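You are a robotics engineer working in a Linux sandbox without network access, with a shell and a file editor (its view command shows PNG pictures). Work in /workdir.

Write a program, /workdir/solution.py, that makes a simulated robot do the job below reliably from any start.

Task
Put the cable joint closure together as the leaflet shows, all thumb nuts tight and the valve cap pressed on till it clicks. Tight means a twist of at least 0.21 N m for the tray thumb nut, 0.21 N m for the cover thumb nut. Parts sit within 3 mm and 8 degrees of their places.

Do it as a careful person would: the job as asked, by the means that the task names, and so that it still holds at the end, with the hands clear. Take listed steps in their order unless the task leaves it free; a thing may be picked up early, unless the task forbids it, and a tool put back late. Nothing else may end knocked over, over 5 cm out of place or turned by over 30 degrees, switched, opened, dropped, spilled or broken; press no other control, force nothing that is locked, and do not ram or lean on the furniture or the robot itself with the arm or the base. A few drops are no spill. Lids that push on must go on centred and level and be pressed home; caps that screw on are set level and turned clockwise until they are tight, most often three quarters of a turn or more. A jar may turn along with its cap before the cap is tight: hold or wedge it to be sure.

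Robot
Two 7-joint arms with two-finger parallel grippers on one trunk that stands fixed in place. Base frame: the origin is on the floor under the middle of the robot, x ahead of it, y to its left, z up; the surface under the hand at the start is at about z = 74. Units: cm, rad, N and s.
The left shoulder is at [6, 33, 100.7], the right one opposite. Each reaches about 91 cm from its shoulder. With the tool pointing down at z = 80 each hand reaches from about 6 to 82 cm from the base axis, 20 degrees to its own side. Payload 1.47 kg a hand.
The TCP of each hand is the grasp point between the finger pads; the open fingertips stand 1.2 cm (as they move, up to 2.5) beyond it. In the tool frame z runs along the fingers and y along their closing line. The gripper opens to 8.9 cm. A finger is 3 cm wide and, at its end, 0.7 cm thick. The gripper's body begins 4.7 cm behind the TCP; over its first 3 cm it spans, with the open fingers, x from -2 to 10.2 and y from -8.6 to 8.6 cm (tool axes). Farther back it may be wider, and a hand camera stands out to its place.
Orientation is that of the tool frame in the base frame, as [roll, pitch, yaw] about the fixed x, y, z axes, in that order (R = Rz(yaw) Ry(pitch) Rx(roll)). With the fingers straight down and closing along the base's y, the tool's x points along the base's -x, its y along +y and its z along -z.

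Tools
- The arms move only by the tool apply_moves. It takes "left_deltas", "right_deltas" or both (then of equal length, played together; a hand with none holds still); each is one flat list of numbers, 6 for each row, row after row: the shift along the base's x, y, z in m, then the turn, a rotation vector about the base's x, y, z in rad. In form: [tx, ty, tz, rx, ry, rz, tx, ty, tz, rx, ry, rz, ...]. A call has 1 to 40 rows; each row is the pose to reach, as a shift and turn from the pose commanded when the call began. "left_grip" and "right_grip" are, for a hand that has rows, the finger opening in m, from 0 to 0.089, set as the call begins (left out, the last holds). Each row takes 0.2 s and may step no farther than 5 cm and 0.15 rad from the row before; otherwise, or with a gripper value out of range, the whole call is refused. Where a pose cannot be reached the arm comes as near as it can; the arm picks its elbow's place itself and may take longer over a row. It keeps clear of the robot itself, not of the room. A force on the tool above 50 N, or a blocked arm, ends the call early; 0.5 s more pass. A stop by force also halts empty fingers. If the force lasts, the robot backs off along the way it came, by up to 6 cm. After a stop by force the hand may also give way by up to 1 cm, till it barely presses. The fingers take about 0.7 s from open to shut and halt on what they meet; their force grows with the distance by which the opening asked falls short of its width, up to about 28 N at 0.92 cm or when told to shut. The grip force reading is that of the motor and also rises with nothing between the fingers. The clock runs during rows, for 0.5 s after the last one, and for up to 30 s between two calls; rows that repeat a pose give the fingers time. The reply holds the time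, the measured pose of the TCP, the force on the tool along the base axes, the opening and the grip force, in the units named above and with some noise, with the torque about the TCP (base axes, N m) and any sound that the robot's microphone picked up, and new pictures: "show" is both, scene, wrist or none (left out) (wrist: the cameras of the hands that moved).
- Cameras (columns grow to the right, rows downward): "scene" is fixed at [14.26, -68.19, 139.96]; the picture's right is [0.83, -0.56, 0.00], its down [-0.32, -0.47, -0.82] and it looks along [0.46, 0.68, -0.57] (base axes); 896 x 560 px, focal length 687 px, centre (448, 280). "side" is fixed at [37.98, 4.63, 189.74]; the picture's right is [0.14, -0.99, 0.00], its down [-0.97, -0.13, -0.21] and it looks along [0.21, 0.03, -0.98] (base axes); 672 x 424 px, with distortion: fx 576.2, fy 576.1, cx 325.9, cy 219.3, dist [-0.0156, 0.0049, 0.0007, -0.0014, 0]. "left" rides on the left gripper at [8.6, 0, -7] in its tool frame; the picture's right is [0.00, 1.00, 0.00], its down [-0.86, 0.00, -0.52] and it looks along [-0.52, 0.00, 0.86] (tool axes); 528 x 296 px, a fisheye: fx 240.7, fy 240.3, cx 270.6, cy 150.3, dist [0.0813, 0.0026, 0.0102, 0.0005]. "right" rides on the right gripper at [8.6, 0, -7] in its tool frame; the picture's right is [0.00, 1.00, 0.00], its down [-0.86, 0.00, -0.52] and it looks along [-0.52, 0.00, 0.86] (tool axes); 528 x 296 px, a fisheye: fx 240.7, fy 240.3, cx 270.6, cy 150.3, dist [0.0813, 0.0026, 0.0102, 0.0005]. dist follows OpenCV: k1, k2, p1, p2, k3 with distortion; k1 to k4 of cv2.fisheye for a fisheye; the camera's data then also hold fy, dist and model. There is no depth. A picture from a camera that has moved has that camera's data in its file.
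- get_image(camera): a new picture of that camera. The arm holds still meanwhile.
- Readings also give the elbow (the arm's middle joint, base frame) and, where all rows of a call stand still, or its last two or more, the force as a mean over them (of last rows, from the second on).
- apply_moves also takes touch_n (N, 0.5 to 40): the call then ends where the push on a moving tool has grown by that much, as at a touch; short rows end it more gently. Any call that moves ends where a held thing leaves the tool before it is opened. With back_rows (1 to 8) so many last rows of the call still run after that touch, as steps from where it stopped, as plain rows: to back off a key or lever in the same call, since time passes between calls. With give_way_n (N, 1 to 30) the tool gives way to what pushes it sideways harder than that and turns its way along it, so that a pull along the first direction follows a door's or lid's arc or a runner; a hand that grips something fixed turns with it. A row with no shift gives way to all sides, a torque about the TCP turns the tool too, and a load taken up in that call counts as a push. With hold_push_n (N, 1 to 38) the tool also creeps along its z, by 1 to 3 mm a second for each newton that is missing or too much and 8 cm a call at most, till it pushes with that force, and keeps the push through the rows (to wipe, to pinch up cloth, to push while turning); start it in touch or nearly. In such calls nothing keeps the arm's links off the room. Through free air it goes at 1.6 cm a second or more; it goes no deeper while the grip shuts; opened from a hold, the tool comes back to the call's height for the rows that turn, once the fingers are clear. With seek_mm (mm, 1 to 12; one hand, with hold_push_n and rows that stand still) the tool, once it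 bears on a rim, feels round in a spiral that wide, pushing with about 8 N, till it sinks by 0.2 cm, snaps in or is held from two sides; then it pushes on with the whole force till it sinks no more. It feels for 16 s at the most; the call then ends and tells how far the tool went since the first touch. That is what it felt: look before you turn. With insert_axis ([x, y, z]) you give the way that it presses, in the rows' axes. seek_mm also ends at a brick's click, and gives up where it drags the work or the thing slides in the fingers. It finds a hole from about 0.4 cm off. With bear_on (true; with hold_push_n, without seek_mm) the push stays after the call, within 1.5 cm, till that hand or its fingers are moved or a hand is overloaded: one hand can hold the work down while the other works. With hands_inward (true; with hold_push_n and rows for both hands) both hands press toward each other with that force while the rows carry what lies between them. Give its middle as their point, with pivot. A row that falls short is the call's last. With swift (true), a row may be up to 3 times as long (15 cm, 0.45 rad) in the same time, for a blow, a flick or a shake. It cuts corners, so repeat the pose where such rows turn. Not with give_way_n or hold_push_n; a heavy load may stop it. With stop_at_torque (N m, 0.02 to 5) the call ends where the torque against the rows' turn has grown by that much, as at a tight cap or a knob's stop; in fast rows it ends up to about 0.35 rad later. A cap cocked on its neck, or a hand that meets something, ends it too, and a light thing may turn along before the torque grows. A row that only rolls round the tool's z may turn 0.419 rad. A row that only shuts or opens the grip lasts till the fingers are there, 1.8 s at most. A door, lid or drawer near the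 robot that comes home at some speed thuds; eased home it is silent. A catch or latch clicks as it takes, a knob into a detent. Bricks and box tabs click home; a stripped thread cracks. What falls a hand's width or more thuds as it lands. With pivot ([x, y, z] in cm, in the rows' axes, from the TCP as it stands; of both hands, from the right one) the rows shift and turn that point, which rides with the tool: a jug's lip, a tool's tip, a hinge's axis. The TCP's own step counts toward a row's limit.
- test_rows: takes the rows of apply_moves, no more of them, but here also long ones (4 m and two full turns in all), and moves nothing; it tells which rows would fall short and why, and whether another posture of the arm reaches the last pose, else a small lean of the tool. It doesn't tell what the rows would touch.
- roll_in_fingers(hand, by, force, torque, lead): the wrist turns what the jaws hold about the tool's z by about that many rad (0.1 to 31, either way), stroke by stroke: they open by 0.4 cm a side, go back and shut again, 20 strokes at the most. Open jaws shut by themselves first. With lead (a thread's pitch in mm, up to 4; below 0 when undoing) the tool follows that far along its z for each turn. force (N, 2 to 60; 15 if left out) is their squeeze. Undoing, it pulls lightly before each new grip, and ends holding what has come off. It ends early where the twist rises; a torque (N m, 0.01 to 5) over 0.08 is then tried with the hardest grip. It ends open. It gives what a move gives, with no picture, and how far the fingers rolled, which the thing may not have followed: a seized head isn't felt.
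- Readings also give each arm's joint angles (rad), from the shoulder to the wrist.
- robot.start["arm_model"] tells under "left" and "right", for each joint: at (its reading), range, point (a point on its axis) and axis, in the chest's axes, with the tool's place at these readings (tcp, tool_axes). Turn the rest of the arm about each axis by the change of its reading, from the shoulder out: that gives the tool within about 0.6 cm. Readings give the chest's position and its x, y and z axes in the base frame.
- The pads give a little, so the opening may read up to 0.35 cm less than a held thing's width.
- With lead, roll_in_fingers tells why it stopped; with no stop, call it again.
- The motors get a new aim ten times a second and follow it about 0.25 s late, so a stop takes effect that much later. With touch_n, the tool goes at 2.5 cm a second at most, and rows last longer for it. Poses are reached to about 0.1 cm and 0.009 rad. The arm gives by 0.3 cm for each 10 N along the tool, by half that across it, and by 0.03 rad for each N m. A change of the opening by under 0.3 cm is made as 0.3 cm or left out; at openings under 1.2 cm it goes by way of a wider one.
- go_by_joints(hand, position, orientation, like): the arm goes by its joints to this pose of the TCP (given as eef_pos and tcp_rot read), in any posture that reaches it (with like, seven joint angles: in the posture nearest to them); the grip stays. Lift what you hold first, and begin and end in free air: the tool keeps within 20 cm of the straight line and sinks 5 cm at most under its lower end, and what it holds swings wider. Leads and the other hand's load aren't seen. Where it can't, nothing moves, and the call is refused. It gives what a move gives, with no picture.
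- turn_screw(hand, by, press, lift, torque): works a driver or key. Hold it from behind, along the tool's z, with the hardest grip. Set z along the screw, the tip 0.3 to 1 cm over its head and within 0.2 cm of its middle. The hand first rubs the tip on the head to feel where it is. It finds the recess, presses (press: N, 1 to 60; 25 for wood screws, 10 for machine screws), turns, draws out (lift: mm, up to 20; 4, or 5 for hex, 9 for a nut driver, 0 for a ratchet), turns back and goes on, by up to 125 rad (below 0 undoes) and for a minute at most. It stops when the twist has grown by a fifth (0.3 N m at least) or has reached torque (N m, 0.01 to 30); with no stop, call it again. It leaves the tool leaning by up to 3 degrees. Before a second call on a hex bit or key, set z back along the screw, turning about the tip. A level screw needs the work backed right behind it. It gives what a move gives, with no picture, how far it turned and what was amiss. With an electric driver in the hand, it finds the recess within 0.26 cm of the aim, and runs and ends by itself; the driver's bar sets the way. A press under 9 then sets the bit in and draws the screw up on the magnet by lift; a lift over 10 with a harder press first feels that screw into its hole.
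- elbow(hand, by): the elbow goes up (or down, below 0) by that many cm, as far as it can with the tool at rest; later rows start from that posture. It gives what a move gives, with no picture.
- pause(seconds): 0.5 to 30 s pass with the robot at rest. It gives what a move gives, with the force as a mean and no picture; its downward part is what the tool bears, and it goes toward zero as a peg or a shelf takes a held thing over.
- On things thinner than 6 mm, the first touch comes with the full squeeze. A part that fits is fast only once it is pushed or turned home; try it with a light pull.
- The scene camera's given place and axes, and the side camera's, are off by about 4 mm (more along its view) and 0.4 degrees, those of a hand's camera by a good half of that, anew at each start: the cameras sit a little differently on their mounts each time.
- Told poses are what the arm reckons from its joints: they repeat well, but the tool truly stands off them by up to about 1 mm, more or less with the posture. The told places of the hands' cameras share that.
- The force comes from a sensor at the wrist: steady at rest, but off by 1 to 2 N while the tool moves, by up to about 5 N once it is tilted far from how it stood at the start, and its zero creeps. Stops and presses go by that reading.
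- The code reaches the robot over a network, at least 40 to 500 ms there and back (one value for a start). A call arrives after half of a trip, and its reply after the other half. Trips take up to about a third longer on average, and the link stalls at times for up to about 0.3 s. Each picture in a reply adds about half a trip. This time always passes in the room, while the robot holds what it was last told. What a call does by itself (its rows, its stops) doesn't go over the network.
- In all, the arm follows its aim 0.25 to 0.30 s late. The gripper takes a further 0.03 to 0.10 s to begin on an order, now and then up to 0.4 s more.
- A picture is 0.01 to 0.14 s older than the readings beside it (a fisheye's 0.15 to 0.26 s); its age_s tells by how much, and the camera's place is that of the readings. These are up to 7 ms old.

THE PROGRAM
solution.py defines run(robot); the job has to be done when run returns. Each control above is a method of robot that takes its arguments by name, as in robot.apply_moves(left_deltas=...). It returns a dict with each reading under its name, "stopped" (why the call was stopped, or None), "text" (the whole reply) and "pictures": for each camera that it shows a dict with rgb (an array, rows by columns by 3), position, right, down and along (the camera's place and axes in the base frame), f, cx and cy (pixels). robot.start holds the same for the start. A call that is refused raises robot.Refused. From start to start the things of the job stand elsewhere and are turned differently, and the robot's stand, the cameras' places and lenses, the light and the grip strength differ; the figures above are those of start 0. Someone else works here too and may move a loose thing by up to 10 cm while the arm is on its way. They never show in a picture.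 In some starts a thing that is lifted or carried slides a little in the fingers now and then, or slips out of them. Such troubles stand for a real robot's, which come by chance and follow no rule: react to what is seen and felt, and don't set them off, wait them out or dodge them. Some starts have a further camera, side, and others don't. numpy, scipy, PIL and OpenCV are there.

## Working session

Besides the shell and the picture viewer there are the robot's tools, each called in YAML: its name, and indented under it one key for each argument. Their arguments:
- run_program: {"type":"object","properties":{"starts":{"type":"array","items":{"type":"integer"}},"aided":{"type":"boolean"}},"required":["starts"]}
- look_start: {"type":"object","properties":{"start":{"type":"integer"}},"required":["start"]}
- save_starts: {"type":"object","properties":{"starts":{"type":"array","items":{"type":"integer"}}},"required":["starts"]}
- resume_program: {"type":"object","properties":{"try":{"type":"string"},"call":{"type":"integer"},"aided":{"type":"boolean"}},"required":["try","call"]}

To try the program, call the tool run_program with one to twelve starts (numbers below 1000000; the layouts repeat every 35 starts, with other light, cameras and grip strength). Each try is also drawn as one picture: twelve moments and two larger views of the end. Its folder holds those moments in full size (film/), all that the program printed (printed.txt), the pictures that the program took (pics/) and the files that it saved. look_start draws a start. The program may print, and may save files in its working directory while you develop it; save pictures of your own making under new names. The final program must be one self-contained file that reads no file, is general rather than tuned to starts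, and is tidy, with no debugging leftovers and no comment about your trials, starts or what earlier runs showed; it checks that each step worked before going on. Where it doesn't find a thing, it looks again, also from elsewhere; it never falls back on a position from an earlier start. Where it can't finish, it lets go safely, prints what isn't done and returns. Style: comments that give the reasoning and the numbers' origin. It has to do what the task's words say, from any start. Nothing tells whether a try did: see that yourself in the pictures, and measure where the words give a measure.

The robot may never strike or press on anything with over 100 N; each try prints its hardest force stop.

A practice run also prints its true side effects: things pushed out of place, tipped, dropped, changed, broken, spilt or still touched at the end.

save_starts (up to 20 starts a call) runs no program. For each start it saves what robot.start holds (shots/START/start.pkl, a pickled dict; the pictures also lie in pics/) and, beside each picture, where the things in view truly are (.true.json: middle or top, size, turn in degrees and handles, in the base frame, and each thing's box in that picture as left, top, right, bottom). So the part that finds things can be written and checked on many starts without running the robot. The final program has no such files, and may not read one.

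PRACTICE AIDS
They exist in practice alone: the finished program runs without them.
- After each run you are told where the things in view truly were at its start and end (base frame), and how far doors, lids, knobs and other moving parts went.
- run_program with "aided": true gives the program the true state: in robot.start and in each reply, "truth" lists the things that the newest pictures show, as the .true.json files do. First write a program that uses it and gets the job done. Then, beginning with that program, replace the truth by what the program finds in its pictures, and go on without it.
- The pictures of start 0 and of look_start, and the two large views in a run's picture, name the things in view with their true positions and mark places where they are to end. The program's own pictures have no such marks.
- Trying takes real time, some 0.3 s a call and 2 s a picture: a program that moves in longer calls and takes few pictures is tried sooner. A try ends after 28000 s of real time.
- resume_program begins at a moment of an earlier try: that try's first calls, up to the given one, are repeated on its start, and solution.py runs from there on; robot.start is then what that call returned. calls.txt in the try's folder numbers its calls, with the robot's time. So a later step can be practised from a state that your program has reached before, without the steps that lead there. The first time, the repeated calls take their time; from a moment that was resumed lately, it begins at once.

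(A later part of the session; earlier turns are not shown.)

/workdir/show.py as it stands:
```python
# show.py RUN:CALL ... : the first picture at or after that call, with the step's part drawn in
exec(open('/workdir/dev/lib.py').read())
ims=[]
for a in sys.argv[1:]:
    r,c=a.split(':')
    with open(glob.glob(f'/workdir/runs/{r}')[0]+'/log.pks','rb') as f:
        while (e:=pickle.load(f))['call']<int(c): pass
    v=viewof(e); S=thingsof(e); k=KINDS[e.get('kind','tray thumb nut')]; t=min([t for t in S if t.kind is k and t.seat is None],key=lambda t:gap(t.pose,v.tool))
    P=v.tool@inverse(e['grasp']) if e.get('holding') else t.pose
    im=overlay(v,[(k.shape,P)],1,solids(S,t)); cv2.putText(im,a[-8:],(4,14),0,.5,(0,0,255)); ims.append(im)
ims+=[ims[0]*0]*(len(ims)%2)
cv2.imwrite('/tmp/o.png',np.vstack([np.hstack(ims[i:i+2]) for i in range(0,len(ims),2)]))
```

View /workdir/runs/037_start546/film.png

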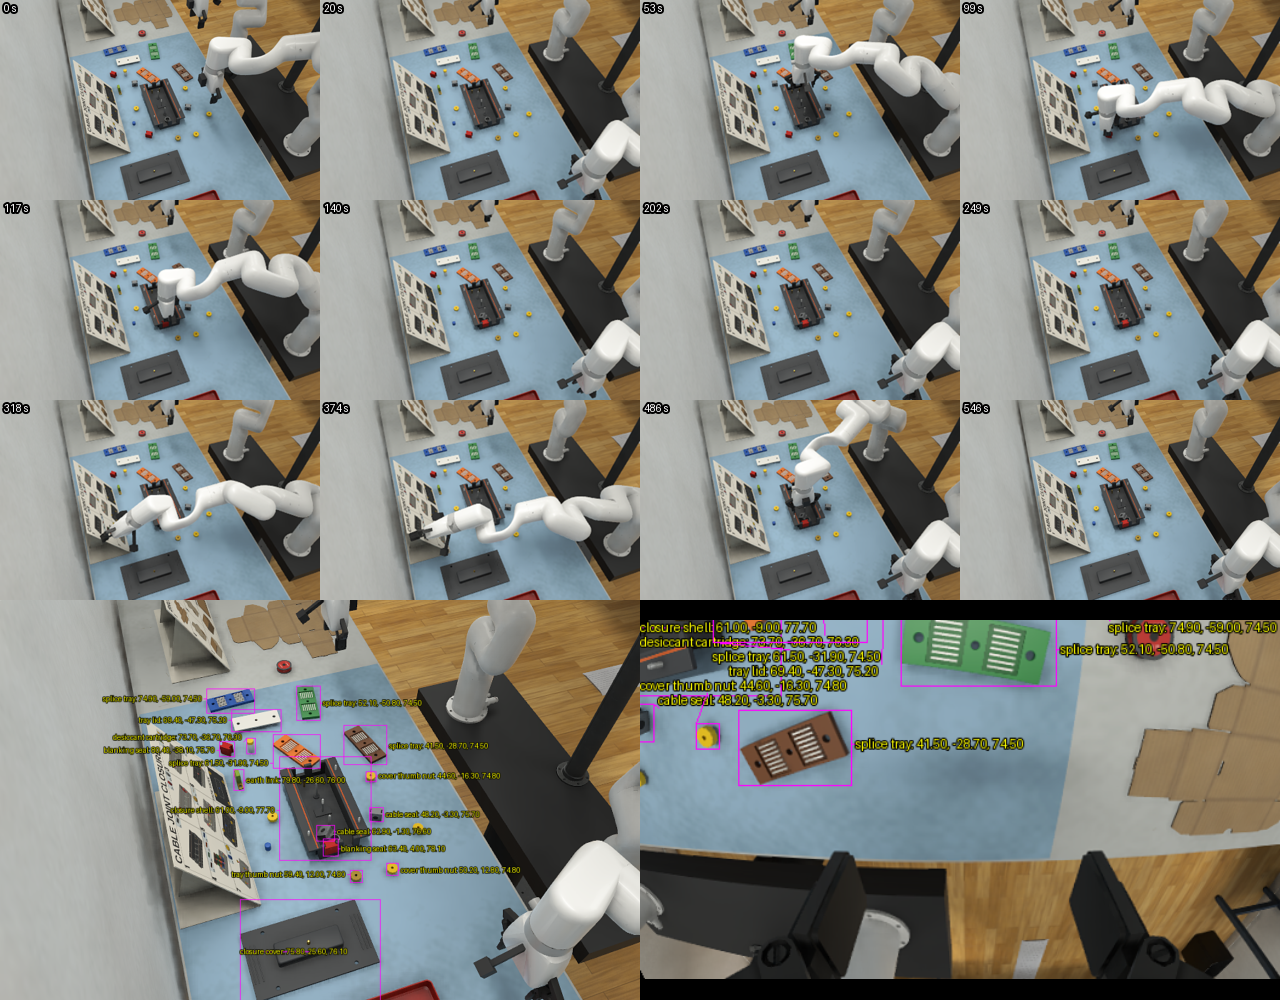

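```bash
cd /workdir && ./tr.sh 037_start546 108 119 260; python3 show.py '037*546:107' '037*546:110' '037*546:112' '037*546:113' '037*546:114' '037*546:123'; cat src/c_parts.py
```

```text
108 t=470.9 right_grip=0.089 right=12x[-0.04,-0.02,-0.0,-0.0,-0.0,2.1] -> p=[62.7,-1.66,84.42] F=[0.1,0.0,0.1] Tz=0.0 w=8.88 g=0.0 q=[0.1,0.8,0.7,1.3,-0.6,1.2,-1.8] P72
# close 0.731 <61.67,-2.57,76.79 y139.6 t91.0>
# found again cable seal <61.67,-2.57,76.79 y139.6 t91.0>
# SETBACK cable seal no hand can get at it
109 t=481.8 elbow hand=right by=30 -> p=[62.71,-1.69,84.4] F=[0.1,0.0,0.1] Tz=0.0 w=8.88 g=0.1 q=[0.2,0.8,0.4,1.3,-0.3,1.1,-1.9] !! right hand out of reach, approached as far as the arm can: row 1
110 t=486.2 right_grip=0.089 right=18x[0.08,0.38,0.15,-0.0,0.0,2.09] -> p=[62.78,-1.26,84.62] F=[0.0,0.0,0.2] Tz=0.0 w=8.88 g=0.0 q=[0.7,0.8,-0.3,1.3,0.2,1.1,2.0] P73
111 t=489.3 right_grip=0.089 right=11x[0.0,-0.01,-1.02,0.0,-0.0,2.1] -> p=[62.8,-1.26,83.58] F=[0.1,0.0,0.0] Tz=0.0 w=8.88 g=0.0 q=[0.5,0.8,0.1,1.3,-0.1,1.1,0.1] P74
112 t=492.6 right_grip=0.089 right=12x[-0.0,-0.01,-0.01,-0.0,0.0,2.1] -> p=[62.82,-1.3,83.57] F=[-0.1,0.1,-0.1] Tz=0.0 w=8.88 g=0.1 q=[0.2,0.8,0.4,1.3,-0.4,1.1,-1.9] P75
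# close 0.719 <61.73,-2.61,76.73 y138.6 t89.7>
# found again cable seal <61.73,-2.61,76.73 y138.6 t89.7>
# PLAN cable seal 0.000 right False 0.700 <61.73,-2.61,76.73 y138.6 t89.7> <62.17,-0.71,78.52 y139.0 t172.5> <40.92,-6.38,77.38 y120.0 t120.0> 3.380 <39.00,-6.50,75.57 y120.0 t90.0>
113 t=501.0 elbow hand=right by=30 -> p=[62.8,-1.3,83.56] F=[-0.2,0.1,0.0] Tz=0.0 w=8.88 g=0.1 q=[0.3,0.8,0.2,1.3,-0.2,1.1,-2.0] !! right hand out of reach, approached as far as the arm can: row 1
114 t=503.0 right_grip=0.0478 right=6x[-2.14,-3.01,4.28,0.34,-0.09,-0.19] -> p=[60.66,-4.33,87.83] F=[0.2,0.3,-0.9] Tz=0.01 w=4.79 g=0.1 q=[0.1,0.5,0.4,1.8,0.1,0.6,-2.1] P76
# track cable seal 0.722 <61.63,-2.69,76.73 y138.2 t89.7> [-0.101,-0.081,0.0]
115 t=507.0 touch_n=6 right=5x[0.69,2.11,-6.39,-0.0,0.0,-0.01] -> p=[61.34,-2.19,81.48] F=[-0.4,0.2,-0.8] Tz=0.0 w=4.79 g=0.1 q=[0.1,0.6,0.4,1.8,0.1,0.5,-2.1] P77
# track cable seal 0.635 <61.63,-2.68,76.73 y138.1 t89.7> [0.001,0.015,0.0]
# track cable seal 0.696 <61.62,-2.69,76.74 y138.1 t89.7> [-0.01,-0.008,0.011]
116 t=508.4 touch_n=4 right=7x[0.37,1.03,-3.01,-0.0,0.0,-0.0] -> p=[61.38,-2.18,81.52] F=[-1.0,-0.9,1.0] Tz=-0.02 w=4.79 g=0.2 q=[0.1,0.6,0.4,1.8,0.1,0.5,-2.1] !! row 2 (right hand): touch
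117 t=509.7 right=2x[-0.61,-1.55,4.45,-0.0,0.0,-0.0] -> p=[60.71,-3.76,85.89] F=[0.0,0.2,-0.8] Tz=-0.01 w=4.79 g=0.0 q=[0.1,0.5,0.4,1.8,0.1,0.6,-2.1]
# SETBACK cable seal the fingers did not close on it
# track shell 0.000 <61.05,-8.95,74.03 y-90.0 t0.2> [0.0,0.0,0.0]
118 t=513.3 right_grip=0.089 right=14x[-16.31,-13.25,6.99,0.51,0.23,-2.28] -> p=[44.39,-17.02,92.9] F=[-0.4,0.0,-1.0] Tz=-0.01 w=8.88 g=0.0 q=[0.1,-0.4,0.4,2.7,-0.1,0.4,0.6] P78
119 t=516.0 right_grip=0.089 right=9x[24.01,0.01,0.01,-0.0,-0.0,0.0] -> p=[68.41,-17.01,92.87] F=[0.1,-0.2,-0.8] Tz=0.01 w=8.88 g=0.0 q=[-0.0,0.4,0.3,1.8,-0.5,0.6,0.6] P79
# The parts' sizes are measured from close-up pictures, to about 0.3 mm.  Each frame has its origin
# in the middle of the underside.  The shell's x points from the cartridge ring to the brass pins.
STUDS = rectangle(both(9.0), both(6.6))
RIM, PLATE, STUD_TOP, TRAY_HEIGHT = 5.8, 0.7, 7.5, 1.0


def shell_shape():
    shape = Shape(0.45)
    shape.block(both(13.45), both(5.3), (0, 0.8))                               # floor
    shape.rod(-9.8, 0, 1.35, 0.8, 2.4)                                          # cartridge ring
    shape.circle(-9.8, 0, 2.4, 1.35)
    shape.circle(-9.8, 0, 2.4, 1.08)
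    shape.rod(0, 0, 0.3, 4.7, 6.3, "pale")                                      # tray stud
    for side in (-1, 1):
        shape.block(both(13.45), (side * 4.8, side * 5.3), (0, 5.3))            # wall
        shape.block(both(13.45), (side * 4.8, side * 7.95), (5.3, RIM))         # flange
        shape.loop(rectangle(both(13.45), (side * 4.82, side * 7.95)), RIM)
        shape.loop(rectangle(both(13.43), (side * 5.44, side * 5.76)), RIM)     # gasket
        shape.block((side * 12.5, side * 13.45), both(5.3), (0, 2.4))           # end wall
        for ys in ((-4.8, -3.7), both(1.0), (3.7, 4.8)):                        # teeth by the slots
            shape.block((side * 12.5, side * 13.45), ys, (2.4, 5.0))
            shape.block((side * 12.65, side * 13.35), ys, (5.0, RIM))
            shape.loop(rectangle((side * 12.65, side * 13.35), ys), RIM)
        shape.rod(side * 5.5, 0, 0.4, 1.2, 6.0)                                 # tray post
        shape.rod(9.8, side * 2.1, 0.3, 0.8, 3.0, "yellow")                     # earth pin
    for x, y in STUDS:
        shape.rod(x, y, 0.3, RIM, STUD_TOP - 0.1, "pale")
        shape.circle(x, y, STUD_TOP, 0.2)
    return shape


def stud_shape():
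    """What shows of a cover stud above the cover."""
    shape = Shape(0.08, "pale")
    shape.rod(0, 0, 0.29, 0.1, 0.65)
    shape.rod(0, 0, 0.22, 0.8, 1.0)
    shape.circle(0, 0, 1.0, 0.22)
    return shape


def cover_shape():
    shape = Shape(0.45)
    shape.box(both(13.97), both(7.98), (0, PLATE))
    shape.box(both(7.5), both(2.48), (PLATE, 3.0))                              # grip
    shape.rod(0, 0, 0.36, 3.0, 4.1, "yellow")                                   # valve
    for x, y in STUDS:
        shape.circle(x, y, PLATE, 0.42)
    return shape


def seal_shape(colour, lit=None):
    """An H in plan, with a foot that is chamfered by about 1.5 mm and has two grooves."""
    shape = Shape(0.15, lit or colour)
    shape.block(both(1.0), both(1.2), (0.3, 3.38), colour)
    shape.block(both(0.88), both(1.15), (0, 0.3), colour)
    foot = shape.face(0)
    for side in (-1, 1):
        shape.block((side * 0.56, side * 1.0), both(1.57), (0.3, 3.38), colour)
        shape.block((side * 0.68, side * 0.88), both(1.45), (0, 0.3), colour)
        shape.line((side * 0.88, -1.45, 0), (side * 0.88, 1.45, 0))
        shape.line((-0.6, side * 1.15, 0), (0.6, side * 1.15, 0))
        foot.line((side * 0.57, -1, 0), (side * 0.57, 1, 0))
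    half = [(1.0, 1.57), (0.56, 1.57), (0.56, 1.2), (-0.56, 1.2), (-0.56, 1.57), (-1.0, 1.57)]
    outline = half + [(-x, -y) for x, y in half]
    shape.loop(outline, 3.38)
    for corner in outline:
        shape.line((*corner, 0.4), (*corner, 3.38))
    return shape


def lid_shape(colour="white", height=0.4):
    shape = Shape(0.25, colour)
    shape.box(both(7.0), both(2.7), (0, height), "pale" if colour == "white" else colour)
    for x, radius in ((-5.5, 0.48), (0, 0.41), (5.5, 0.48)):
        shape.circle(x, 0, 0, radius)
        shape.circle(x, 0, height, radius)
    return shape


def tray_shape(colour):
    """A thicker lid, with two pockets of seven white sleeves each."""
    shape = lid_shape(colour, TRAY_HEIGHT)
    top = shape.face(TRAY_HEIGHT)
    for side in (-1, 1):
        shape.block((side * 1.0, side * 4.6), both(2.1), (0.5, TRAY_HEIGHT + 0.001), "any")
        for y in np.linspace(-1.95, 1.95, 14):
            top.line((side * 2.3, y, TRAY_HEIGHT), (side * 3.3, y, TRAY_HEIGHT))
    return shape


def link_shape():
    shape = Shape(0.15, "lime")
    shape.box(both(0.7), both(2.9), (0, 0.4), "brassy")
    shape.box(both(0.59), both(1.16), (0.4, 3.97))
    for y in both(2.1):
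        shape.circle(0, y, 0.4, 0.38)
    return shape


def cartridge_shape():
    shape = Shape(0.15, "yellow")
    shape.rod(0, 0, 0.945, 0.3, 3.6, "pale")
    shape.cylinder(0, 0, 0.85, 0, 0.05, "pale")                                 # chamfered foot
    shape.cylinder(0, 0, 1.0, 3.6, 4.58)
    return shape


def nut_shape():
    shape = Shape(0.15, "yellow")
    shape.rod(0, 0, 0.75, 0, 0.6, "brassy")
    shape.cylinder(0, 0, 1.34, 0.6, 1.6, "brassy")
    shape.circle(0, 0, 1.6, 0.31)
    shape.circle(0, 0, 0, 0.31)
    shape.circle(0, 0, 0, 0.75)
    shape.face(0).circle(0, 0, 0, 0.75)
    return shape


def cap_shape():
    shape = Shape(0.12, "blue")
    shape.cylinder(0, 0, 0.78, 0, 1.67)
    shape.face(0).circle(0, 0, 0, 0.42)
    return shape


def leaflet_shape():
    """A board that leans back by 30 degrees from the origin, as a flight of steps, and its base."""
    shape = Shape(1.0, "colourless", swing=0.35)    # it faces its reader
    shape.block((0, 20), both(21.15), (0, 0.1))
    shape.block((0.6, 15.4), both(21.1), (0, 1.0))
    for share in np.arange(1, 13) / 12:
        shape.block((15.25 * share, 15.4), both(21.1), (0, 26.4 * share - 0.1))
    shape.line((0, -21.15, 0.2), (0, 21.15, 0.2))
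    for y in both(21.15):
        shape.line((0, y, 0.2), (15.25, y, 26.5))
        shape.line((0, y, 0.1), (20, y, 0.1))
    return shape


@dataclass(eq=False)
class Kind:
    """A sort of part, and how it is held and fitted."""
    name: str
    shape: Shape
    grips: tuple = ()       # (tool yaw in the part's frame, width); the first is used for fitting
    tip: float = 0.0        # height of the fingertips above the part's underside
    bite: float = 0.6       # from the fingertips up to the middle of the gripped faces
    lead: float = 0.0       # how far above its seat the part meets its slot, pins or posts
    push: float = 6.0       # force that takes it home
    twist: float = 0.0      # N m that the task asks of a nut
    stand: float = 0.0      # height of its underside above the bench as it is laid out


ACROSS_X, ACROSS_Y = np.pi / 2, 0.0
PUSH_FIT = 26.0     # the task gives 6 to 24 N for push fits

STUD = stud_shape()
SHELL = Kind("shell", shell_shape())
LEAFLET = Kind("leaflet", leaflet_shape())
COVER = Kind("cover", cover_shape(), ((ACROSS_Y, 5.0),), tip=1.0, bite=1.0, lead=1.7, push=10.0)
RED_SEAL = Kind("blanking seal", seal_shape("red"), ((ACROSS_X, 2.0), (ACROSS_Y, 3.15)),
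                tip=1.5, bite=0.9, lead=3.4, push=PUSH_FIT)
GREY_SEAL = replace(RED_SEAL, name="cable seal", shape=seal_shape("grey", "lit grey"))
CARTRIDGE = Kind("cartridge", cartridge_shape(), ((0.0, 2.0),), tip=2.9, bite=1.1,
                 lead=1.6, push=10.0)
LINK = Kind("earth link", link_shape(), ((ACROSS_X, 1.2), (ACROSS_Y, 2.4)), tip=2.6, bite=0.7,
            lead=2.6, push=12.0)
BLUE_TRAY = Kind("blue tray", tray_shape("blue"), ((ACROSS_Y, 5.4),), tip=0.18, bite=0.4, lead=5.4)
ORANGE_TRAY = replace(BLUE_TRAY, name="orange tray", shape=tray_shape("orange"), lead=4.4)
GREEN_TRAY = replace(BLUE_TRAY, name="green tray", shape=tray_shape("green"), lead=3.4)
BROWN_TRAY = replace(ORANGE_TRAY, name="brown tray", lead=2.4)
LID = replace(BLUE_TRAY, name="tray lid", shape=lid_shape(), tip=-0.12, bite=0.3,
              lead=1.4, stand=1.0)
COVER_NUT = Kind("cover thumb nut", nut_shape(), ((0.0, 2.7),), tip=0.45, lead=1.0,
                 twist=0.21)
TRAY_NUT = replace(COVER_NUT, name="tray thumb nut")
CAP = Kind("valve cap", cap_shape(), ((0.0, 1.6),), tip=0.35, lead=1.3,
           push=PUSH_FIT)

# Pairs that share a model and a colour range: the first of each is the duller one.
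DULLER = {TRAY_NUT: COVER_NUT, BROWN_TRAY: ORANGE_TRAY}
VIVID = 0.665   # saturation: brown and brass have 0.4 to 0.62, orange and yellow over 0.7

# The leaflet's steps, each with the part's seat in the shell's frame.
STEPS = [
    (RED_SEAL, flat(-13, 2.35, 2.4)), (GREY_SEAL, flat(-13, -2.35, 2.4)),
    (GREY_SEAL, flat(13, 2.35, 2.4)), (RED_SEAL, flat(13, -2.35, 2.4)),
    (CARTRIDGE, flat(-9.8, 0, 0.7)), (LINK, flat(9.8, 0, 0.7)),
    *[(kind, flat(z=1.2 + level * TRAY_HEIGHT))
      for level, kind in enumerate((BLUE_TRAY, ORANGE_TRAY, GREEN_TRAY, BROWN_TRAY, LID))],
    (TRAY_NUT, flat(z=1.6 + 4 * TRAY_HEIGHT)),
    (COVER, flat(z=RIM)),
    # Crosswise, so that the cover comes down evenly.
    *[(COVER_NUT, flat(*STUDS[corner], RIM + PLATE)) for corner in (0, 2, 1, 3)],
    (CAP, flat(z=RIM + 3.15)),
]


@dataclass(eq=False)
class Thing:
    """One part, where it was last seen; a fitted part also has its seat."""
    kind: Kind
    pose: np.ndarray
    seat: np.ndarray = None


def solids(things, *but):
    return [(thing.kind.shape, thing.pose) for thing in things if thing not in but]


def finger_length(opening):
    """TCP to fingertips.  They swing on 5.5 cm links: 1.2 cm when open, 2.5 cm at most."""
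    return np.sqrt(5.5 ** 2 - (opening / 2 - 0.9) ** 2) - 3.0


def gripper_shape(opening):
    """The hand in the tool's frame: the task's figures, and the fingers' steps from pictures."""
    shape, tip, inner = Shape(), finger_length(opening), opening / 2
    for side in (-1, 1):
        for thick, start, end in ((0.7, 0, 0.8), (1.35, 0.8, 4.5), (2.3, 4.5, 5.1),
                                  (3.3, 5.1, 7.5)):
            shape.block(both(1.5), (side * inner, side * (inner + thick)), (tip - start, tip - end))
    shape.block(both(2.0), both(max(6.0, inner + 4.2)), (-4.7, -7.7))
    shape.block(both(4.0), both(6.5), (-7.7, -30))
    return shape
```

View /tmp/o.png

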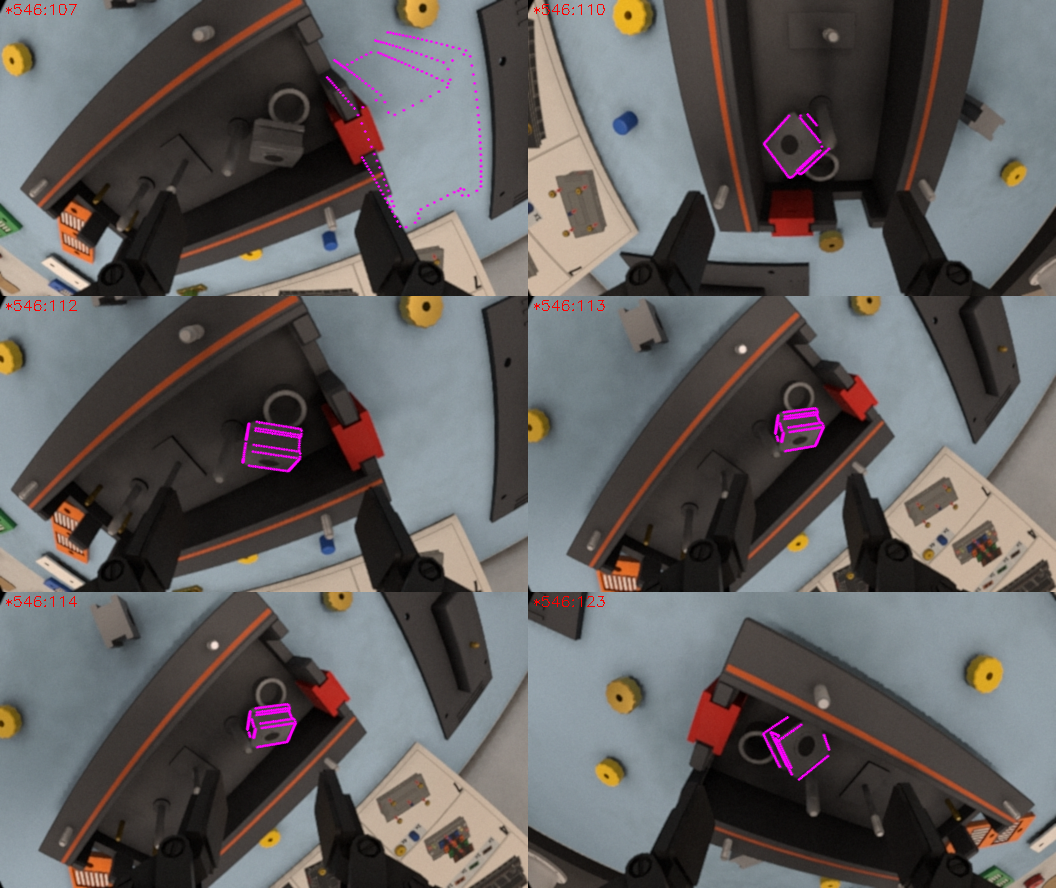

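```bash
cd /workdir && cat src/d_view.py src/e_find.py; sed -n 186,213p runs/037_start546/trace.txt | grep '^#' | cut -c1-200;  sed -n 312,340p runs/037_start546/trace.txt | grep '^#' | cut -c1-200
```

```text
# ------------------------------------------------------------------------------------------------
# Pictures
# ------------------------------------------------------------------------------------------------

class Camera:
    """A hand's fisheye camera: its mount on the tool, its lens and its colour balance."""

    def __init__(self, picture, tool):
        axes = np.array([picture["right"], picture["down"], picture["along"]], float).T
        self.mount = inverse(tool) @ frame(picture["position"],
                                           Rotation.from_matrix(axes).as_rotvec())
        self.focal = np.array([picture["f"], picture["fy"]], float)
        self.centre = np.array([picture["cx"], picture["cy"]], float)
        self.stretch = [*picture["dist"][::-1], 1]
        # Under any colour cast the mat is the bluest thing in view, but for a few small parts.
        colours = np.float32(picture["rgb"]).reshape(-1, 3)
        bluest = np.argsort(-colours[:, 2] / (colours[:, 0] + 10))[:len(colours) // 4]
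        self.first_mat = self.mat = np.median(colours[bluest], axis=0)

    def pixels(self, points):
        """Where points, given in the camera's frame, lie in the picture."""
        off_axis = np.hypot(points[..., 0], points[..., 1]) + 1e-9
        angle = np.arctan2(off_axis, points[..., 2])
        scale = angle * np.polyval(self.stretch, np.minimum(angle, 1.4) ** 2) / off_axis
        return points[..., :2] * scale[..., None] * self.focal + self.centre

    def balanced(self, rgb):
        """Hue, saturation and value, scaled so that the mat always comes out the same blue."""
        def scaled(mat):
            return cv2.cvtColor(np.float32(rgb / mat * (0.72, 0.88, 1.0)), cv2.COLOR_RGB2HSV)

        # The exposure changes from picture to picture, so the mat is measured wherever it shows.
        is_mat = cv2.inRange(scaled(self.first_mat), (179, 0.12, 0.55), (235, 0.5, 9)) > 0
        if is_mat.mean() > 0.1:
            self.mat = np.median(rgb[is_mat], axis=0)
        hsv = scaled(self.mat)
        hsv[..., 0] = (hsv[..., 0] + 30) % 360 - 30
        return hsv


class View:
    """One picture, with the tool's pose and opening when it was taken."""

    def __init__(self, rgb, camera, tool, opening):
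        self.rgb = np.asarray(rgb, np.float32)
        self.camera, self.tool = camera, tool
        self.foreground = [(gripper_shape(opening), tool)]
        self.hsv = camera.balanced(cv2.GaussianBlur(self.rgb, (0, 0), 0.6))
        self.masks = np.array([
            np.any([cv2.inRange(self.hsv, *np.array(ranges, float).T) for ranges in shades], axis=0)
            for shades in COLOURS.values()])

    @property
    def pose(self):
        return self.tool @ self.camera.mount

    def eye(self, pose):
        """The camera's place in a thing's frame."""
        return carry(inverse(pose), self.pose[:3, 3])

    def pixels(self, points):
        return self.camera.pixels(carry(inverse(self.pose), points))

    def shows(self, pixels, margin=3):
        size = np.array(self.rgb.shape[1::-1])
        return np.all((pixels >= margin) & (pixels <= size - 1 - margin), axis=-1)

    def unhidden(self, points, blockers):
        """Which points lie behind neither the hand nor any of the (shape, pose) pairs."""
        grown = 0.12    # the models' own uncertainty
        rays = points - self.pose[:3, 3]
        lengths = np.linalg.norm(rays, axis=1)
        free = np.ones(len(points), bool)
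        for shape, pose in [*self.foreground, *blockers]:
            middle = carry(pose, shape.middle) - self.pose[:3, 3]
            misses = np.linalg.norm(np.cross(rays, middle), axis=1) / lengths
            near = free & (misses < shape.radius + 0.3)
            if near.any():
                entry = shape.entry(self.eye(pose), carry(inverse(pose), points[near]), grown)
                # What a thing merely rests on or against does not hide it.
                free[near] = (1 - entry) * lengths[near] < 3 * grown
        return free

    def coloured(self, points, colours):
        """Which points are in the picture, and which of those have their colour (an index)."""
        pixels = np.rint(self.pixels(points)).astype(int)
        shown = self.shows(pixels)
        return shown, shown & self.masks[colours, pixels[..., 1] * shown, pixels[..., 0] * shown]


def sample(image, pixels):
    """Interpolated values of an image at a two-dimensional array of pixels."""
    return cv2.remap(image, pixels.astype(np.float32), None, cv2.INTER_CUBIC,
                     borderMode=cv2.BORDER_REPLICATE)


def visible_edges(view, shape, pose, blockers):
    """Model points and picture normals of the edges that stand free in a view."""
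    eye = view.eye(pose)
    points, tangents = shape.edges(eye)
    pixels = view.pixels(carry(pose, points))
    # An edge that points at the camera has no direction in the picture.
    keep = view.shows(pixels) & (np.abs((unit(points - eye) * tangents).sum(1)) < 0.96)
    keep[keep] = shape.entry(eye, points[keep], -0.004) > 1
    keep[keep] = view.unhidden(carry(pose, points[keep]), blockers)
    points, tangents, pixels = points[keep], tangents[keep], pixels[keep]
    # An inner edge within 3 pixels of the outline would be taken for the (stronger) outline.
    pixel = np.linalg.norm(points - eye, axis=1, keepdims=True) / view.camera.focal[0]
    across = unit(np.cross(points - eye, tangents)) * pixel
    beside = np.vstack([points + k * across for k in (-3, -0.1, 0.1, 3)])
    solid = np.isfinite(shape.entry(eye, beside)).reshape(4, -1)
    keep = ~(solid[1] & solid[2]) | (solid[0] & solid[3])
    along = unit(view.pixels(carry(pose, points + 0.01 * tangents)) - pixels)
    return points[keep], np.c_[-along[:, 1], along[:, 0]][keep]


def nearest_edges(view, pixels, normals, reach):
    """How far along each normal the picture's best edge lies (pixels), and how clear it is."""
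    steps = np.arange(-reach - 1, reach + 1.01, 0.5)
    across = pixels[:, None] + steps[:, None] * normals[:, None]
    along = normals[:, None, ::-1] * (0.6, -0.6)
    colours = (sample(view.rgb, across + along) + sample(view.rgb, across - along)) / 2
    slope = np.linalg.norm(colours[:, 2:] - colours[:, :-2], axis=2)
    before, here, after = slope[:, :-2], slope[:, 1:-1], slope[:, 2:]
    steps = steps[2:-2]
    is_peak = here >= np.maximum(before, after)
    merit = np.sqrt(here) * np.exp(-0.5 * (steps / reach) ** 2) * is_peak
    best = np.arange(len(pixels)), merit.argmax(1)
    bend = np.minimum(before[best] - 2 * here[best] + after[best], -1e-6)
    offsets = steps[best[1]] + np.clip(0.25 * (before[best] - after[best]) / bend, -0.5, 0.5)
    # Grain makes slopes of up to about 6 grey levels a pixel; from 26 on an edge is plain.
    return offsets, np.clip((here[best] - 6) / 20, 0, 1) * (merit[best] > 0)


# ------------------------------------------------------------------------------------------------
# Finding and measuring things
# ------------------------------------------------------------------------------------------------

# How far a fit may shift and turn a pose (x, y, z and about x, y, z), as standard deviations.
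ON_BENCH = np.array([1, 1, 0, 0, 0, 0.3])
NEAR_BENCH = np.array([1, 1, 0.1, 0.004, 0.004, 0.3])   # told poses are true to about 1 mm
ANYHOW = np.array([1, 1, 1, 0.3, 0.3, 0.3])
# Qualities (see below): a thing in plain view gets 0.65 to 0.9, chance likenesses up to 0.55.
SEEN = 0.45     # enough where the thing is expected
SURE = 0.56     # needed where it may be anywhere and any way up


def fit_edges(shape, views, blockers, model, freedom, reaches):
    """Robust least squares between a shape's edges and those in the views.

    model(values, view) gives the shape's pose and a function from its points to pixels.  The
    search for edges narrows from round to round (reaches, in pixels).  Returns the values.
    """
    scaled, free = np.zeros(len(freedom)), np.flatnonzero(freedom)
    for reach in reaches:
        rows = []
        for view in views:
            pose, project = model(scaled * freedom, view)
            points, normals = visible_edges(view, shape, pose, blockers)
            if not len(points):
                continue
            pixels = project(points)
            varied = np.array([model((scaled + step) * freedom, view)[1](points)
                               for step in np.eye(len(freedom))[free] * 1e-3])
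            slopes = ((varied - pixels) * normals).sum(2).T / 1e-3
            rows.append((slopes, *nearest_edges(view, pixels, normals, reach)))
        if not rows:
            break
        slopes, offsets, clearness = (np.concatenate(column) for column in zip(*rows))
        step = np.zeros(len(free))
        for width in reach * np.array([1, 0.5, 0.3, 0.3]):
            weighted = slopes.T * clearness / (1 + ((slopes @ step - offsets) / width) ** 2) ** 2
            step = np.linalg.solve(weighted @ slopes + np.eye(len(free)),
                                   weighted @ offsets - scaled[free])
        scaled[free] += step
    return scaled * freedom


def refine(shape, pose, views, blockers, freedom, reaches=(5, 3, 2, 1.5), axes=np.eye(3)):
    """The pose near this one whose edges fit best; the freedom is along and about the axes."""
    middle = frame(shape.middle)

    def model(values, view):
        moved = nudged(pose @ middle, axes @ values[:3], axes @ values[3:]) @ inverse(middle)
        return moved, lambda points: view.pixels(carry(moved, points))

    return model(fit_edges(shape, views, blockers, model, freedom, reaches), None)[0]


def calibrate(camera, shape, pose, views):
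    """Correct a camera's mount and lens until its views of one thing on the bench agree."""
    def model(values, view):
        moved = nudged(pose, values[:3], values[3:6])
        local = inverse(view.pose @ frame(values[6:9], values[9:12])) @ moved

        def project(points):
            pixels = camera.pixels(carry(local, points))
            return pixels + values[12:14] + (pixels - camera.centre) * values[14]
        return view.pose @ local, project

    # The task puts the mount's error at 2 to 3 mm and 0.25 degrees; the lens is a pixel or so off.
    freedom = np.r_[ON_BENCH, [0.2] * 3, [0.004] * 3, 1.0, 1.0, 0.003]
    values = fit_edges(shape, views, [], model, freedom, (7, 5, 3, 2, 1.5, 1.5))
    camera.mount = camera.mount @ frame(values[6:9], values[9:12])
    camera.centre, camera.focal = camera.centre + values[12:14], camera.focal * (1 + values[14])
    return nudged(pose, values[:3], values[3:6])


def colour_match(shape, pose, views, blockers, shifts=np.zeros((1, 3))):
    """For each shift: the share of the shape that has its colours, less the share beside it."""
    counts = np.zeros((2, 2, len(shifts)))
    for view in views:
        surface, colours, beside = shape.patches(view.eye(pose))
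        points = carry(pose, np.vstack([surface, beside]))
        colours = np.r_[colours, np.full(len(beside), list(COLOURS).index(shape.colour))]
        free = view.unhidden(points, blockers)
        inside = (np.arange(len(points)) < len(surface))[free]
        found = np.array(view.coloured(points[free] + shifts[:, None], colours[free]))
        counts += found[..., inside].sum(-1), found[..., ~inside].sum(-1)
    # The 10 keeps a thing that barely shows from scoring well.
    shares = counts[:, 1] / (counts[:, 0] + 10)
    return shares[0] - 0.7 * shares[1]


def edge_match(shape, pose, views, blockers, par=0.0):
    """The share of a shape's visible edges that the pictures show to about a pixel, less par."""
    agreeing, count = 0.0, 10
    for view in views:
        points, normals = visible_edges(view, shape, pose, blockers)
        if len(points):
            offsets, clearness = nearest_edges(view, view.pixels(carry(pose, points)), normals, 3)
            agreeing += (np.sqrt(clearness) * np.exp(-0.5 * offsets ** 2) - par).sum()
            count += len(points)
    return agreeing / count


def quality(shape, pose, views, blockers):
    """From 0 to 1: how well both colours and edges bear a pose out."""
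    colour = max(colour_match(shape, pose, views, blockers)[0], 0)
    return np.sqrt(colour * edge_match(shape, pose, views, blockers))


def footing(shape, pose, blockers):
    """How far a thing is above the bench, and how far from other things."""
    return underside(shape, pose) - TABLE, clearance(carry(pose, shape.points), blockers)


def credibility(shape, pose, views, blockers):
    """The quality of a fallen thing's pose, less fines if it would be sunk in or afloat."""
    above, room = footing(shape, pose, blockers)
    # Only edges are measured, and a plate may rest on something between them.
    faults = np.array([-above, -room, min(above, room - 0.05 * shape.radius)])
    return quality(shape, pose, views, blockers) - np.clip(0.3 * (faults - 0.15), 0, 0.12).sum()


def vividness(shape, pose, views, blockers):
    """The saturation of a thing's colour; the upper quartile leaves out glare and blurred rims."""
    found = []
    for view in views:
        surface, colours, _ = shape.patches(view.eye(pose))
        points = carry(pose, surface)
        points = points[view.coloured(points, colours)[1] & view.unhidden(points, blockers)]
        columns, rows = np.rint(view.pixels(points)).astype(int).T
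        _, saturation, value = view.hsv[rows, columns].T
        found.extend(saturation * (value > 0.25))
    return np.percentile(found, 75)


def best_views(views, shape, pose, count=4):
    """The views that show most of a thing, and from nearest."""
    points = carry(pose, shape.points)
    merits = [view.shows(view.pixels(points), -10).mean() / np.linalg.norm(view.eye(pose))
              for view in views]
    return [views[index] for index in np.argsort(merits)[::-1][:count] if merits[index] > 0]


def colour_share(points, colour, views, blockers):
    """For each point: how many of the views that can see it show this colour there."""
    votes, voters = np.zeros(len(points)), np.full(len(points), 0.5)
    for view in views:
        shown, coloured = view.coloured(points, list(COLOURS).index(colour))
        shown[shown] = view.unhidden(points[shown], blockers)
        votes, voters = votes + (shown & coloured), voters + shown
    return votes / voters


def likely_spots(shape, views, blockers, area, heights):
    """Points in an area (two corners) where the views agree on the shape's colour, best first."""
    size = np.sqrt(np.prod((shape.high - shape.low)[:2]))
    xs, ys = (np.arange(low, high, max(0.5, size / 8)) for low, high in zip(*area))
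    peaks = []
    for z in heights:
        share = colour_share(grid(xs, ys, [z]), shape.colour, views, blockers).reshape(len(xs), -1)
        width = 0.3 * size / (xs[1] - xs[0])
        peaks.append(cv2.GaussianBlur(share, (0, 0), width)
                     - cv2.GaussianBlur(share, (0, 0), 2.5 * width))
    points, peaks = grid(xs, ys, heights), np.stack(peaks, -1).ravel()
    while peaks.max() > 0.05:
        spot = points[peaks.argmax()]
        peaks[np.linalg.norm(points - spot, axis=1) < 0.7 * size] = 0
        # It is not within another thing, and it rests on the bench or near another thing.
        room = clearance(spot[None], blockers)
        if room > 0.15 and (room < 2.5 or spot[2] < TABLE + 1.8 * shape.radius):
            yield spot


def clearance(points, blockers):
    """The least distance between the points and the (shape, pose) pairs, up to 3 cm."""
    least = 3.0
    for shape, pose in blockers:
        local = carry(inverse(pose), points)
        local = local[shape.box_distance(local) < least]
        if len(local):
            least = min(least, shape.distance(local).min())
    return least


def hindrance(points, way, blockers, grown):
    """How far points that come along this direction have gone past the first thing in their way."""
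    depth, eye = 0.0, points.mean(0) - 1000 * np.array(way)     # from 10 m the rays are parallel
    for shape, pose in blockers:
        local = carry(inverse(pose), points)
        local = local[shape.box_distance(local) < 3]
        if len(local):
            entry = shape.entry(carry(inverse(pose), eye), local, grown).min()
            depth = max(depth, 1000 * (1 - entry))
    return depth


def level_shifts(half, steps=5):
    return grid(*[np.linspace(-half, half, 2 * steps + 1)] * 2, [0.0])


def best_fit(shape, guesses, views, blockers, freedom):
    """Quality and pose of the best of the guesses, once each is fitted to the edges."""
    poses = [refine(shape, guess, views, blockers, freedom) for guess in guesses]
    scores = [quality(shape, pose, views, blockers) for pose in poses]
    return max(scores), poses[np.argmax(scores)]


def by_colour(shape, guesses, shifts, views, blockers, count):
    """The count guesses whose colours match best, each moved by the shift that suits it."""
    scores = np.array([colour_match(shape, guess, views, blockers, shifts) for guess in guesses])
    # The mean of the shifts that are about as good as the best is finer than their grid.
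    return [nudged(guesses[index], shifts[scores[index] >= scores[index].max() - 0.02].mean(0))
            for index in np.argsort(-scores.max(1))[:count]]


def in_step(shape, fit, views, blockers):
    """The (quality, pose) fit, unless one is clearly better a hole (5.5 cm) along a plate.

    Holes and pockets repeat, so a pose that is out of step by one loses only about 0.25.
    """
    if not shape.is_plate:
        return fit
    other = best_fit(shape, [fit[1] @ flat(x) for x in both(5.5)], views, blockers, ON_BENCH)
    return other if other[0] > fit[0] + 0.15 else fit


def follow(shape, pose, views, blockers, freedom=ON_BENCH):
    """Quality and pose of a thing that should be within about a centimetre of this pose."""
    views = best_views(views, shape, pose)
    arcs = (0,) if shape.is_round else (0, -0.6, 0.6)
    turned = [nudged(pose, turn=(0, 0, arc / shape.radius)) for arc in arcs]
    shifted = by_colour(shape, turned, level_shifts(0.8 + 0.05 * shape.radius), views, blockers, 1)
    stayed, moved = (best_fit(shape, guesses, views, blockers, freedom)
                     for guesses in ([pose], shifted))
    # A long thing whose ends do not show fits about as well anywhere along its length.
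    fit = moved if moved[0] > stayed[0] + 0.003 * shape.radius else stayed
    return in_step(shape, fit, views, blockers)


def distinct(shape, found, blockers, least):
    """The poses among (quality, pose) pairs that are good enough and in nothing else's place."""
    poses = []
    for score, pose in sorted(found, key=first, reverse=True):
        core = carry(pose, shape.middle + (shape.points - shape.middle) * 0.6)
        note("   cand", shape.colour, score, pose, clearance(core, blockers))
        if score > least and clearance(core, blockers + [(shape, other) for other in poses]) > 0:
            poses.append(pose)
    return poses


def search_bench(shape, base, views, blockers, area, count=1):
    """Qualities and poses of what may be count things that stand upright at this height."""
    yaws = [0.0] if shape.is_round else np.arange(-8, 8) / 8 * shape.swing
    # From above, a thing's colour is that of its top; the large ones are judged by their middle.
    mark = shape.middle if shape.radius > 10 else np.array([0, 0, shape.high[2] - 0.2])
    spots = likely_spots(shape, views, blockers, area, [base + mark[2]])
    for spot in itertools.islice(spots, 2 * count + 3):
        guesses = [flat(*spot[:2], base, yaw) @ flat(*-mark[:2]) for yaw in yaws]
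        near = best_views(views, shape, flat(*spot[:2], base))
        # A small thing's edges tell its yaw better than its colour does.
        fits = [best_fit(shape, guesses[::2], near, blockers, ON_BENCH)] if shape.radius < 5 else []
        # Colours place a large thing only roughly, so more of its guesses go on to the edges.
        for half, keep in ((0.6, 6), (0.1, 1 + int(shape.radius / 6))):
            shifts = level_shifts(half * shape.radius, 7)
            guesses = by_colour(shape, guesses, shifts, near, blockers, keep)
        yield max(fits + [follow(shape, guess, views, blockers) for guess in guesses], key=first)


def fit_fallen(shape, spot, views, blockers, hints=()):
    """Credibility and pose of a thing that lies any way up, with its colour at this spot."""
    can_tumble = shape.radius < 10      # the cover is wider than it is ever carried high
    # Every way up in steps of 30 degrees.  Spinning a round part about its axis changes nothing.
    ways = [flat(yaw=yaw) @ frame(turn=(0, lean * np.pi / 6, 0)) @ flat(yaw=spin)
            for lean in range(7 if can_tumble else 2)
            for yaw in np.arange(12) * np.pi / (6 if lean % 6 else 12)
            for spin in ([0] if shape.is_round or lean % 6 == 0 else [0, np.pi / 2])
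            if not (shape.is_round and lean % 6 == 0 and yaw)]
    guesses = [frame(spot) @ way @ frame(-shape.heart) for way in ways]
    views, reach = best_views(views, shape, guesses[0]), 0.4 + 0.3 * shape.radius
    shifts = grid(*[np.linspace(-reach, reach, 7)] * 3)

    def fitted(guess):
        if shape.radius > 5:    # a few degrees move its ends by many pixels
            guess = refine(shape, guess, views, blockers, ANYHOW, (16, 12, 8))
        pose = settled(shape, refine(shape, guess, views, blockers, ANYHOW))
        return credibility(shape, pose, views, blockers), pose

    def with_marks(fit):
        marks = edge_match(shape.marks, fit[1], views, blockers, par=0.25) if shape.marks else 0
        return fit[0] + 0.25 * marks + 0.02 * (fit[1][2, 2] > 0.9)     # upright is the likeliest

    # The best few ways are varied in steps of 12 degrees, and the best of those fitted to edges.
    finer = [guess @ frame(shape.middle, turn) @ frame(-shape.middle)
             for guess in by_colour(shape, guesses, shifts, views, blockers, 10)
             for turn in 0.2 * np.r_[np.zeros((1, 3)), np.eye(3), -np.eye(3)]]
    guesses = [by_colour(shape, finer[start:start + 7], shifts / 2.5, views, blockers, 1)[0]
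               for start in range(0, len(finer), 7)]
    _, pose = in_step(shape, max(map(fitted, [*hints, *guesses]), key=first), views, blockers)
    # Most parts look much alike from either end, so the best fit is tried turned over as well.
    ways = [rolled(shape, pose, quarters) for quarters in range(4 if can_tumble else 1)]
    return max(map(fitted, ways), key=with_marks)


def rolled(shape, pose, quarters):
    """The pose after so many quarter turns about the thing's own x."""
    return pose @ frame(shape.middle, (quarters * np.pi / 2, 0, 0)) @ frame(-shape.middle)


def underside(shape, pose):
    return carry(pose, shape.points)[:, 2].min()


def landed(shape, pose, blockers):
    """Where a thing first meets something if it falls straight down from this pose."""
    while min(footing(shape, pose, blockers)) > 0.2:
        pose = raised(pose, -0.2)
    return pose


def settled(shape, pose):
    """A pose that nearly lies flat on the bench is made to do so exactly."""
    if shape.is_round:
        pose = pose @ flat(yaw=np.arctan2(pose[2, 1], pose[2, 0]))     # so that its y is level
    middle, up = frame(shape.middle), pose[:3, :3] @ np.round(pose[2, :3])
    level = nudged(pose @ middle, turn=np.cross(up, (0, 0, 1))) @ inverse(middle)
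    above = underside(shape, level) - TABLE
    lies_flat = np.arccos(min(1, abs(pose[2, :3]).max())) < min(0.25, 0.4 / shape.radius)
    return raised(level, -above) if lies_flat and abs(above) < 0.2 else pose


# close 0.277 <59.52,3.19,81.89 y-75.9 t88.6>
#    cand lit grey 0.277 <59.52,3.19,81.89 y-75.9 t88.6> 3.000
#    cand lit grey 0.692 <48.18,-3.23,74.00 y64.7 t0.0> -0.499
#    cand lit grey 0.691 <48.18,-3.23,74.00 y64.7 t0.0> -0.498
#    cand lit grey 0.691 <48.18,-3.23,74.00 y64.7 t0.0> -0.498
#    cand lit grey 0.690 <48.18,-3.22,74.00 y-115.3 t0.0> -0.496
#    cand lit grey 0.684 <48.17,-3.20,74.00 y64.6 t0.0> -0.490
#    cand lit grey 0.683 <48.17,-3.20,74.00 y64.6 t0.0> -0.490
#    cand lit grey 0.530 <54.62,-18.30,80.16 y1.1 t87.5> 3.000
#    cand lit grey 0.407 <48.10,-2.99,79.80 y-118.8 t178.1> -0.312
# close 0.468 <54.67,-18.08,80.43 y-0.2 t90.2>
#    cand lit grey 0.468 <54.67,-18.08,80.43 y-0.2 t90.2> 3.000
# close 0.338 <56.36,2.33,79.36 y-0.1 t32.5>
#    cand lit grey 0.338 <56.36,2.33,79.36 y-0.1 t32.5> 3.000
#    cand lit grey 0.724 <48.13,-3.21,74.00 y63.4 t0.0> -0.526
#    cand lit grey 0.721 <48.12,-3.22,74.00 y-116.5 t0.0> -0.524
#    cand lit grey 0.720 <48.12,-3.23,74.00 y63.6 t0.0> -0.522
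#    cand lit grey 0.603 <61.73,-2.98,77.05 y137.3 t80.7> 3.000
#    cand lit grey 0.551 <62.79,-2.11,74.00 y67.2 t0.0> 3.000
#    cand lit grey 0.547 <62.82,-2.11,74.00 y68.5 t0.0> 3.000
#    cand lit grey 0.539 <61.07,-2.75,78.18 y-28.1 t86.7> 3.000
#    cand lit grey 0.315 <63.61,-4.19,76.10 y-34.8 t158.4> 3.000
# close 0.731 <61.67,-2.57,76.79 y139.6 t91.0>
#    cand lit grey 0.731 <61.67,-2.57,76.79 y139.6 t91.0> 3.000
```

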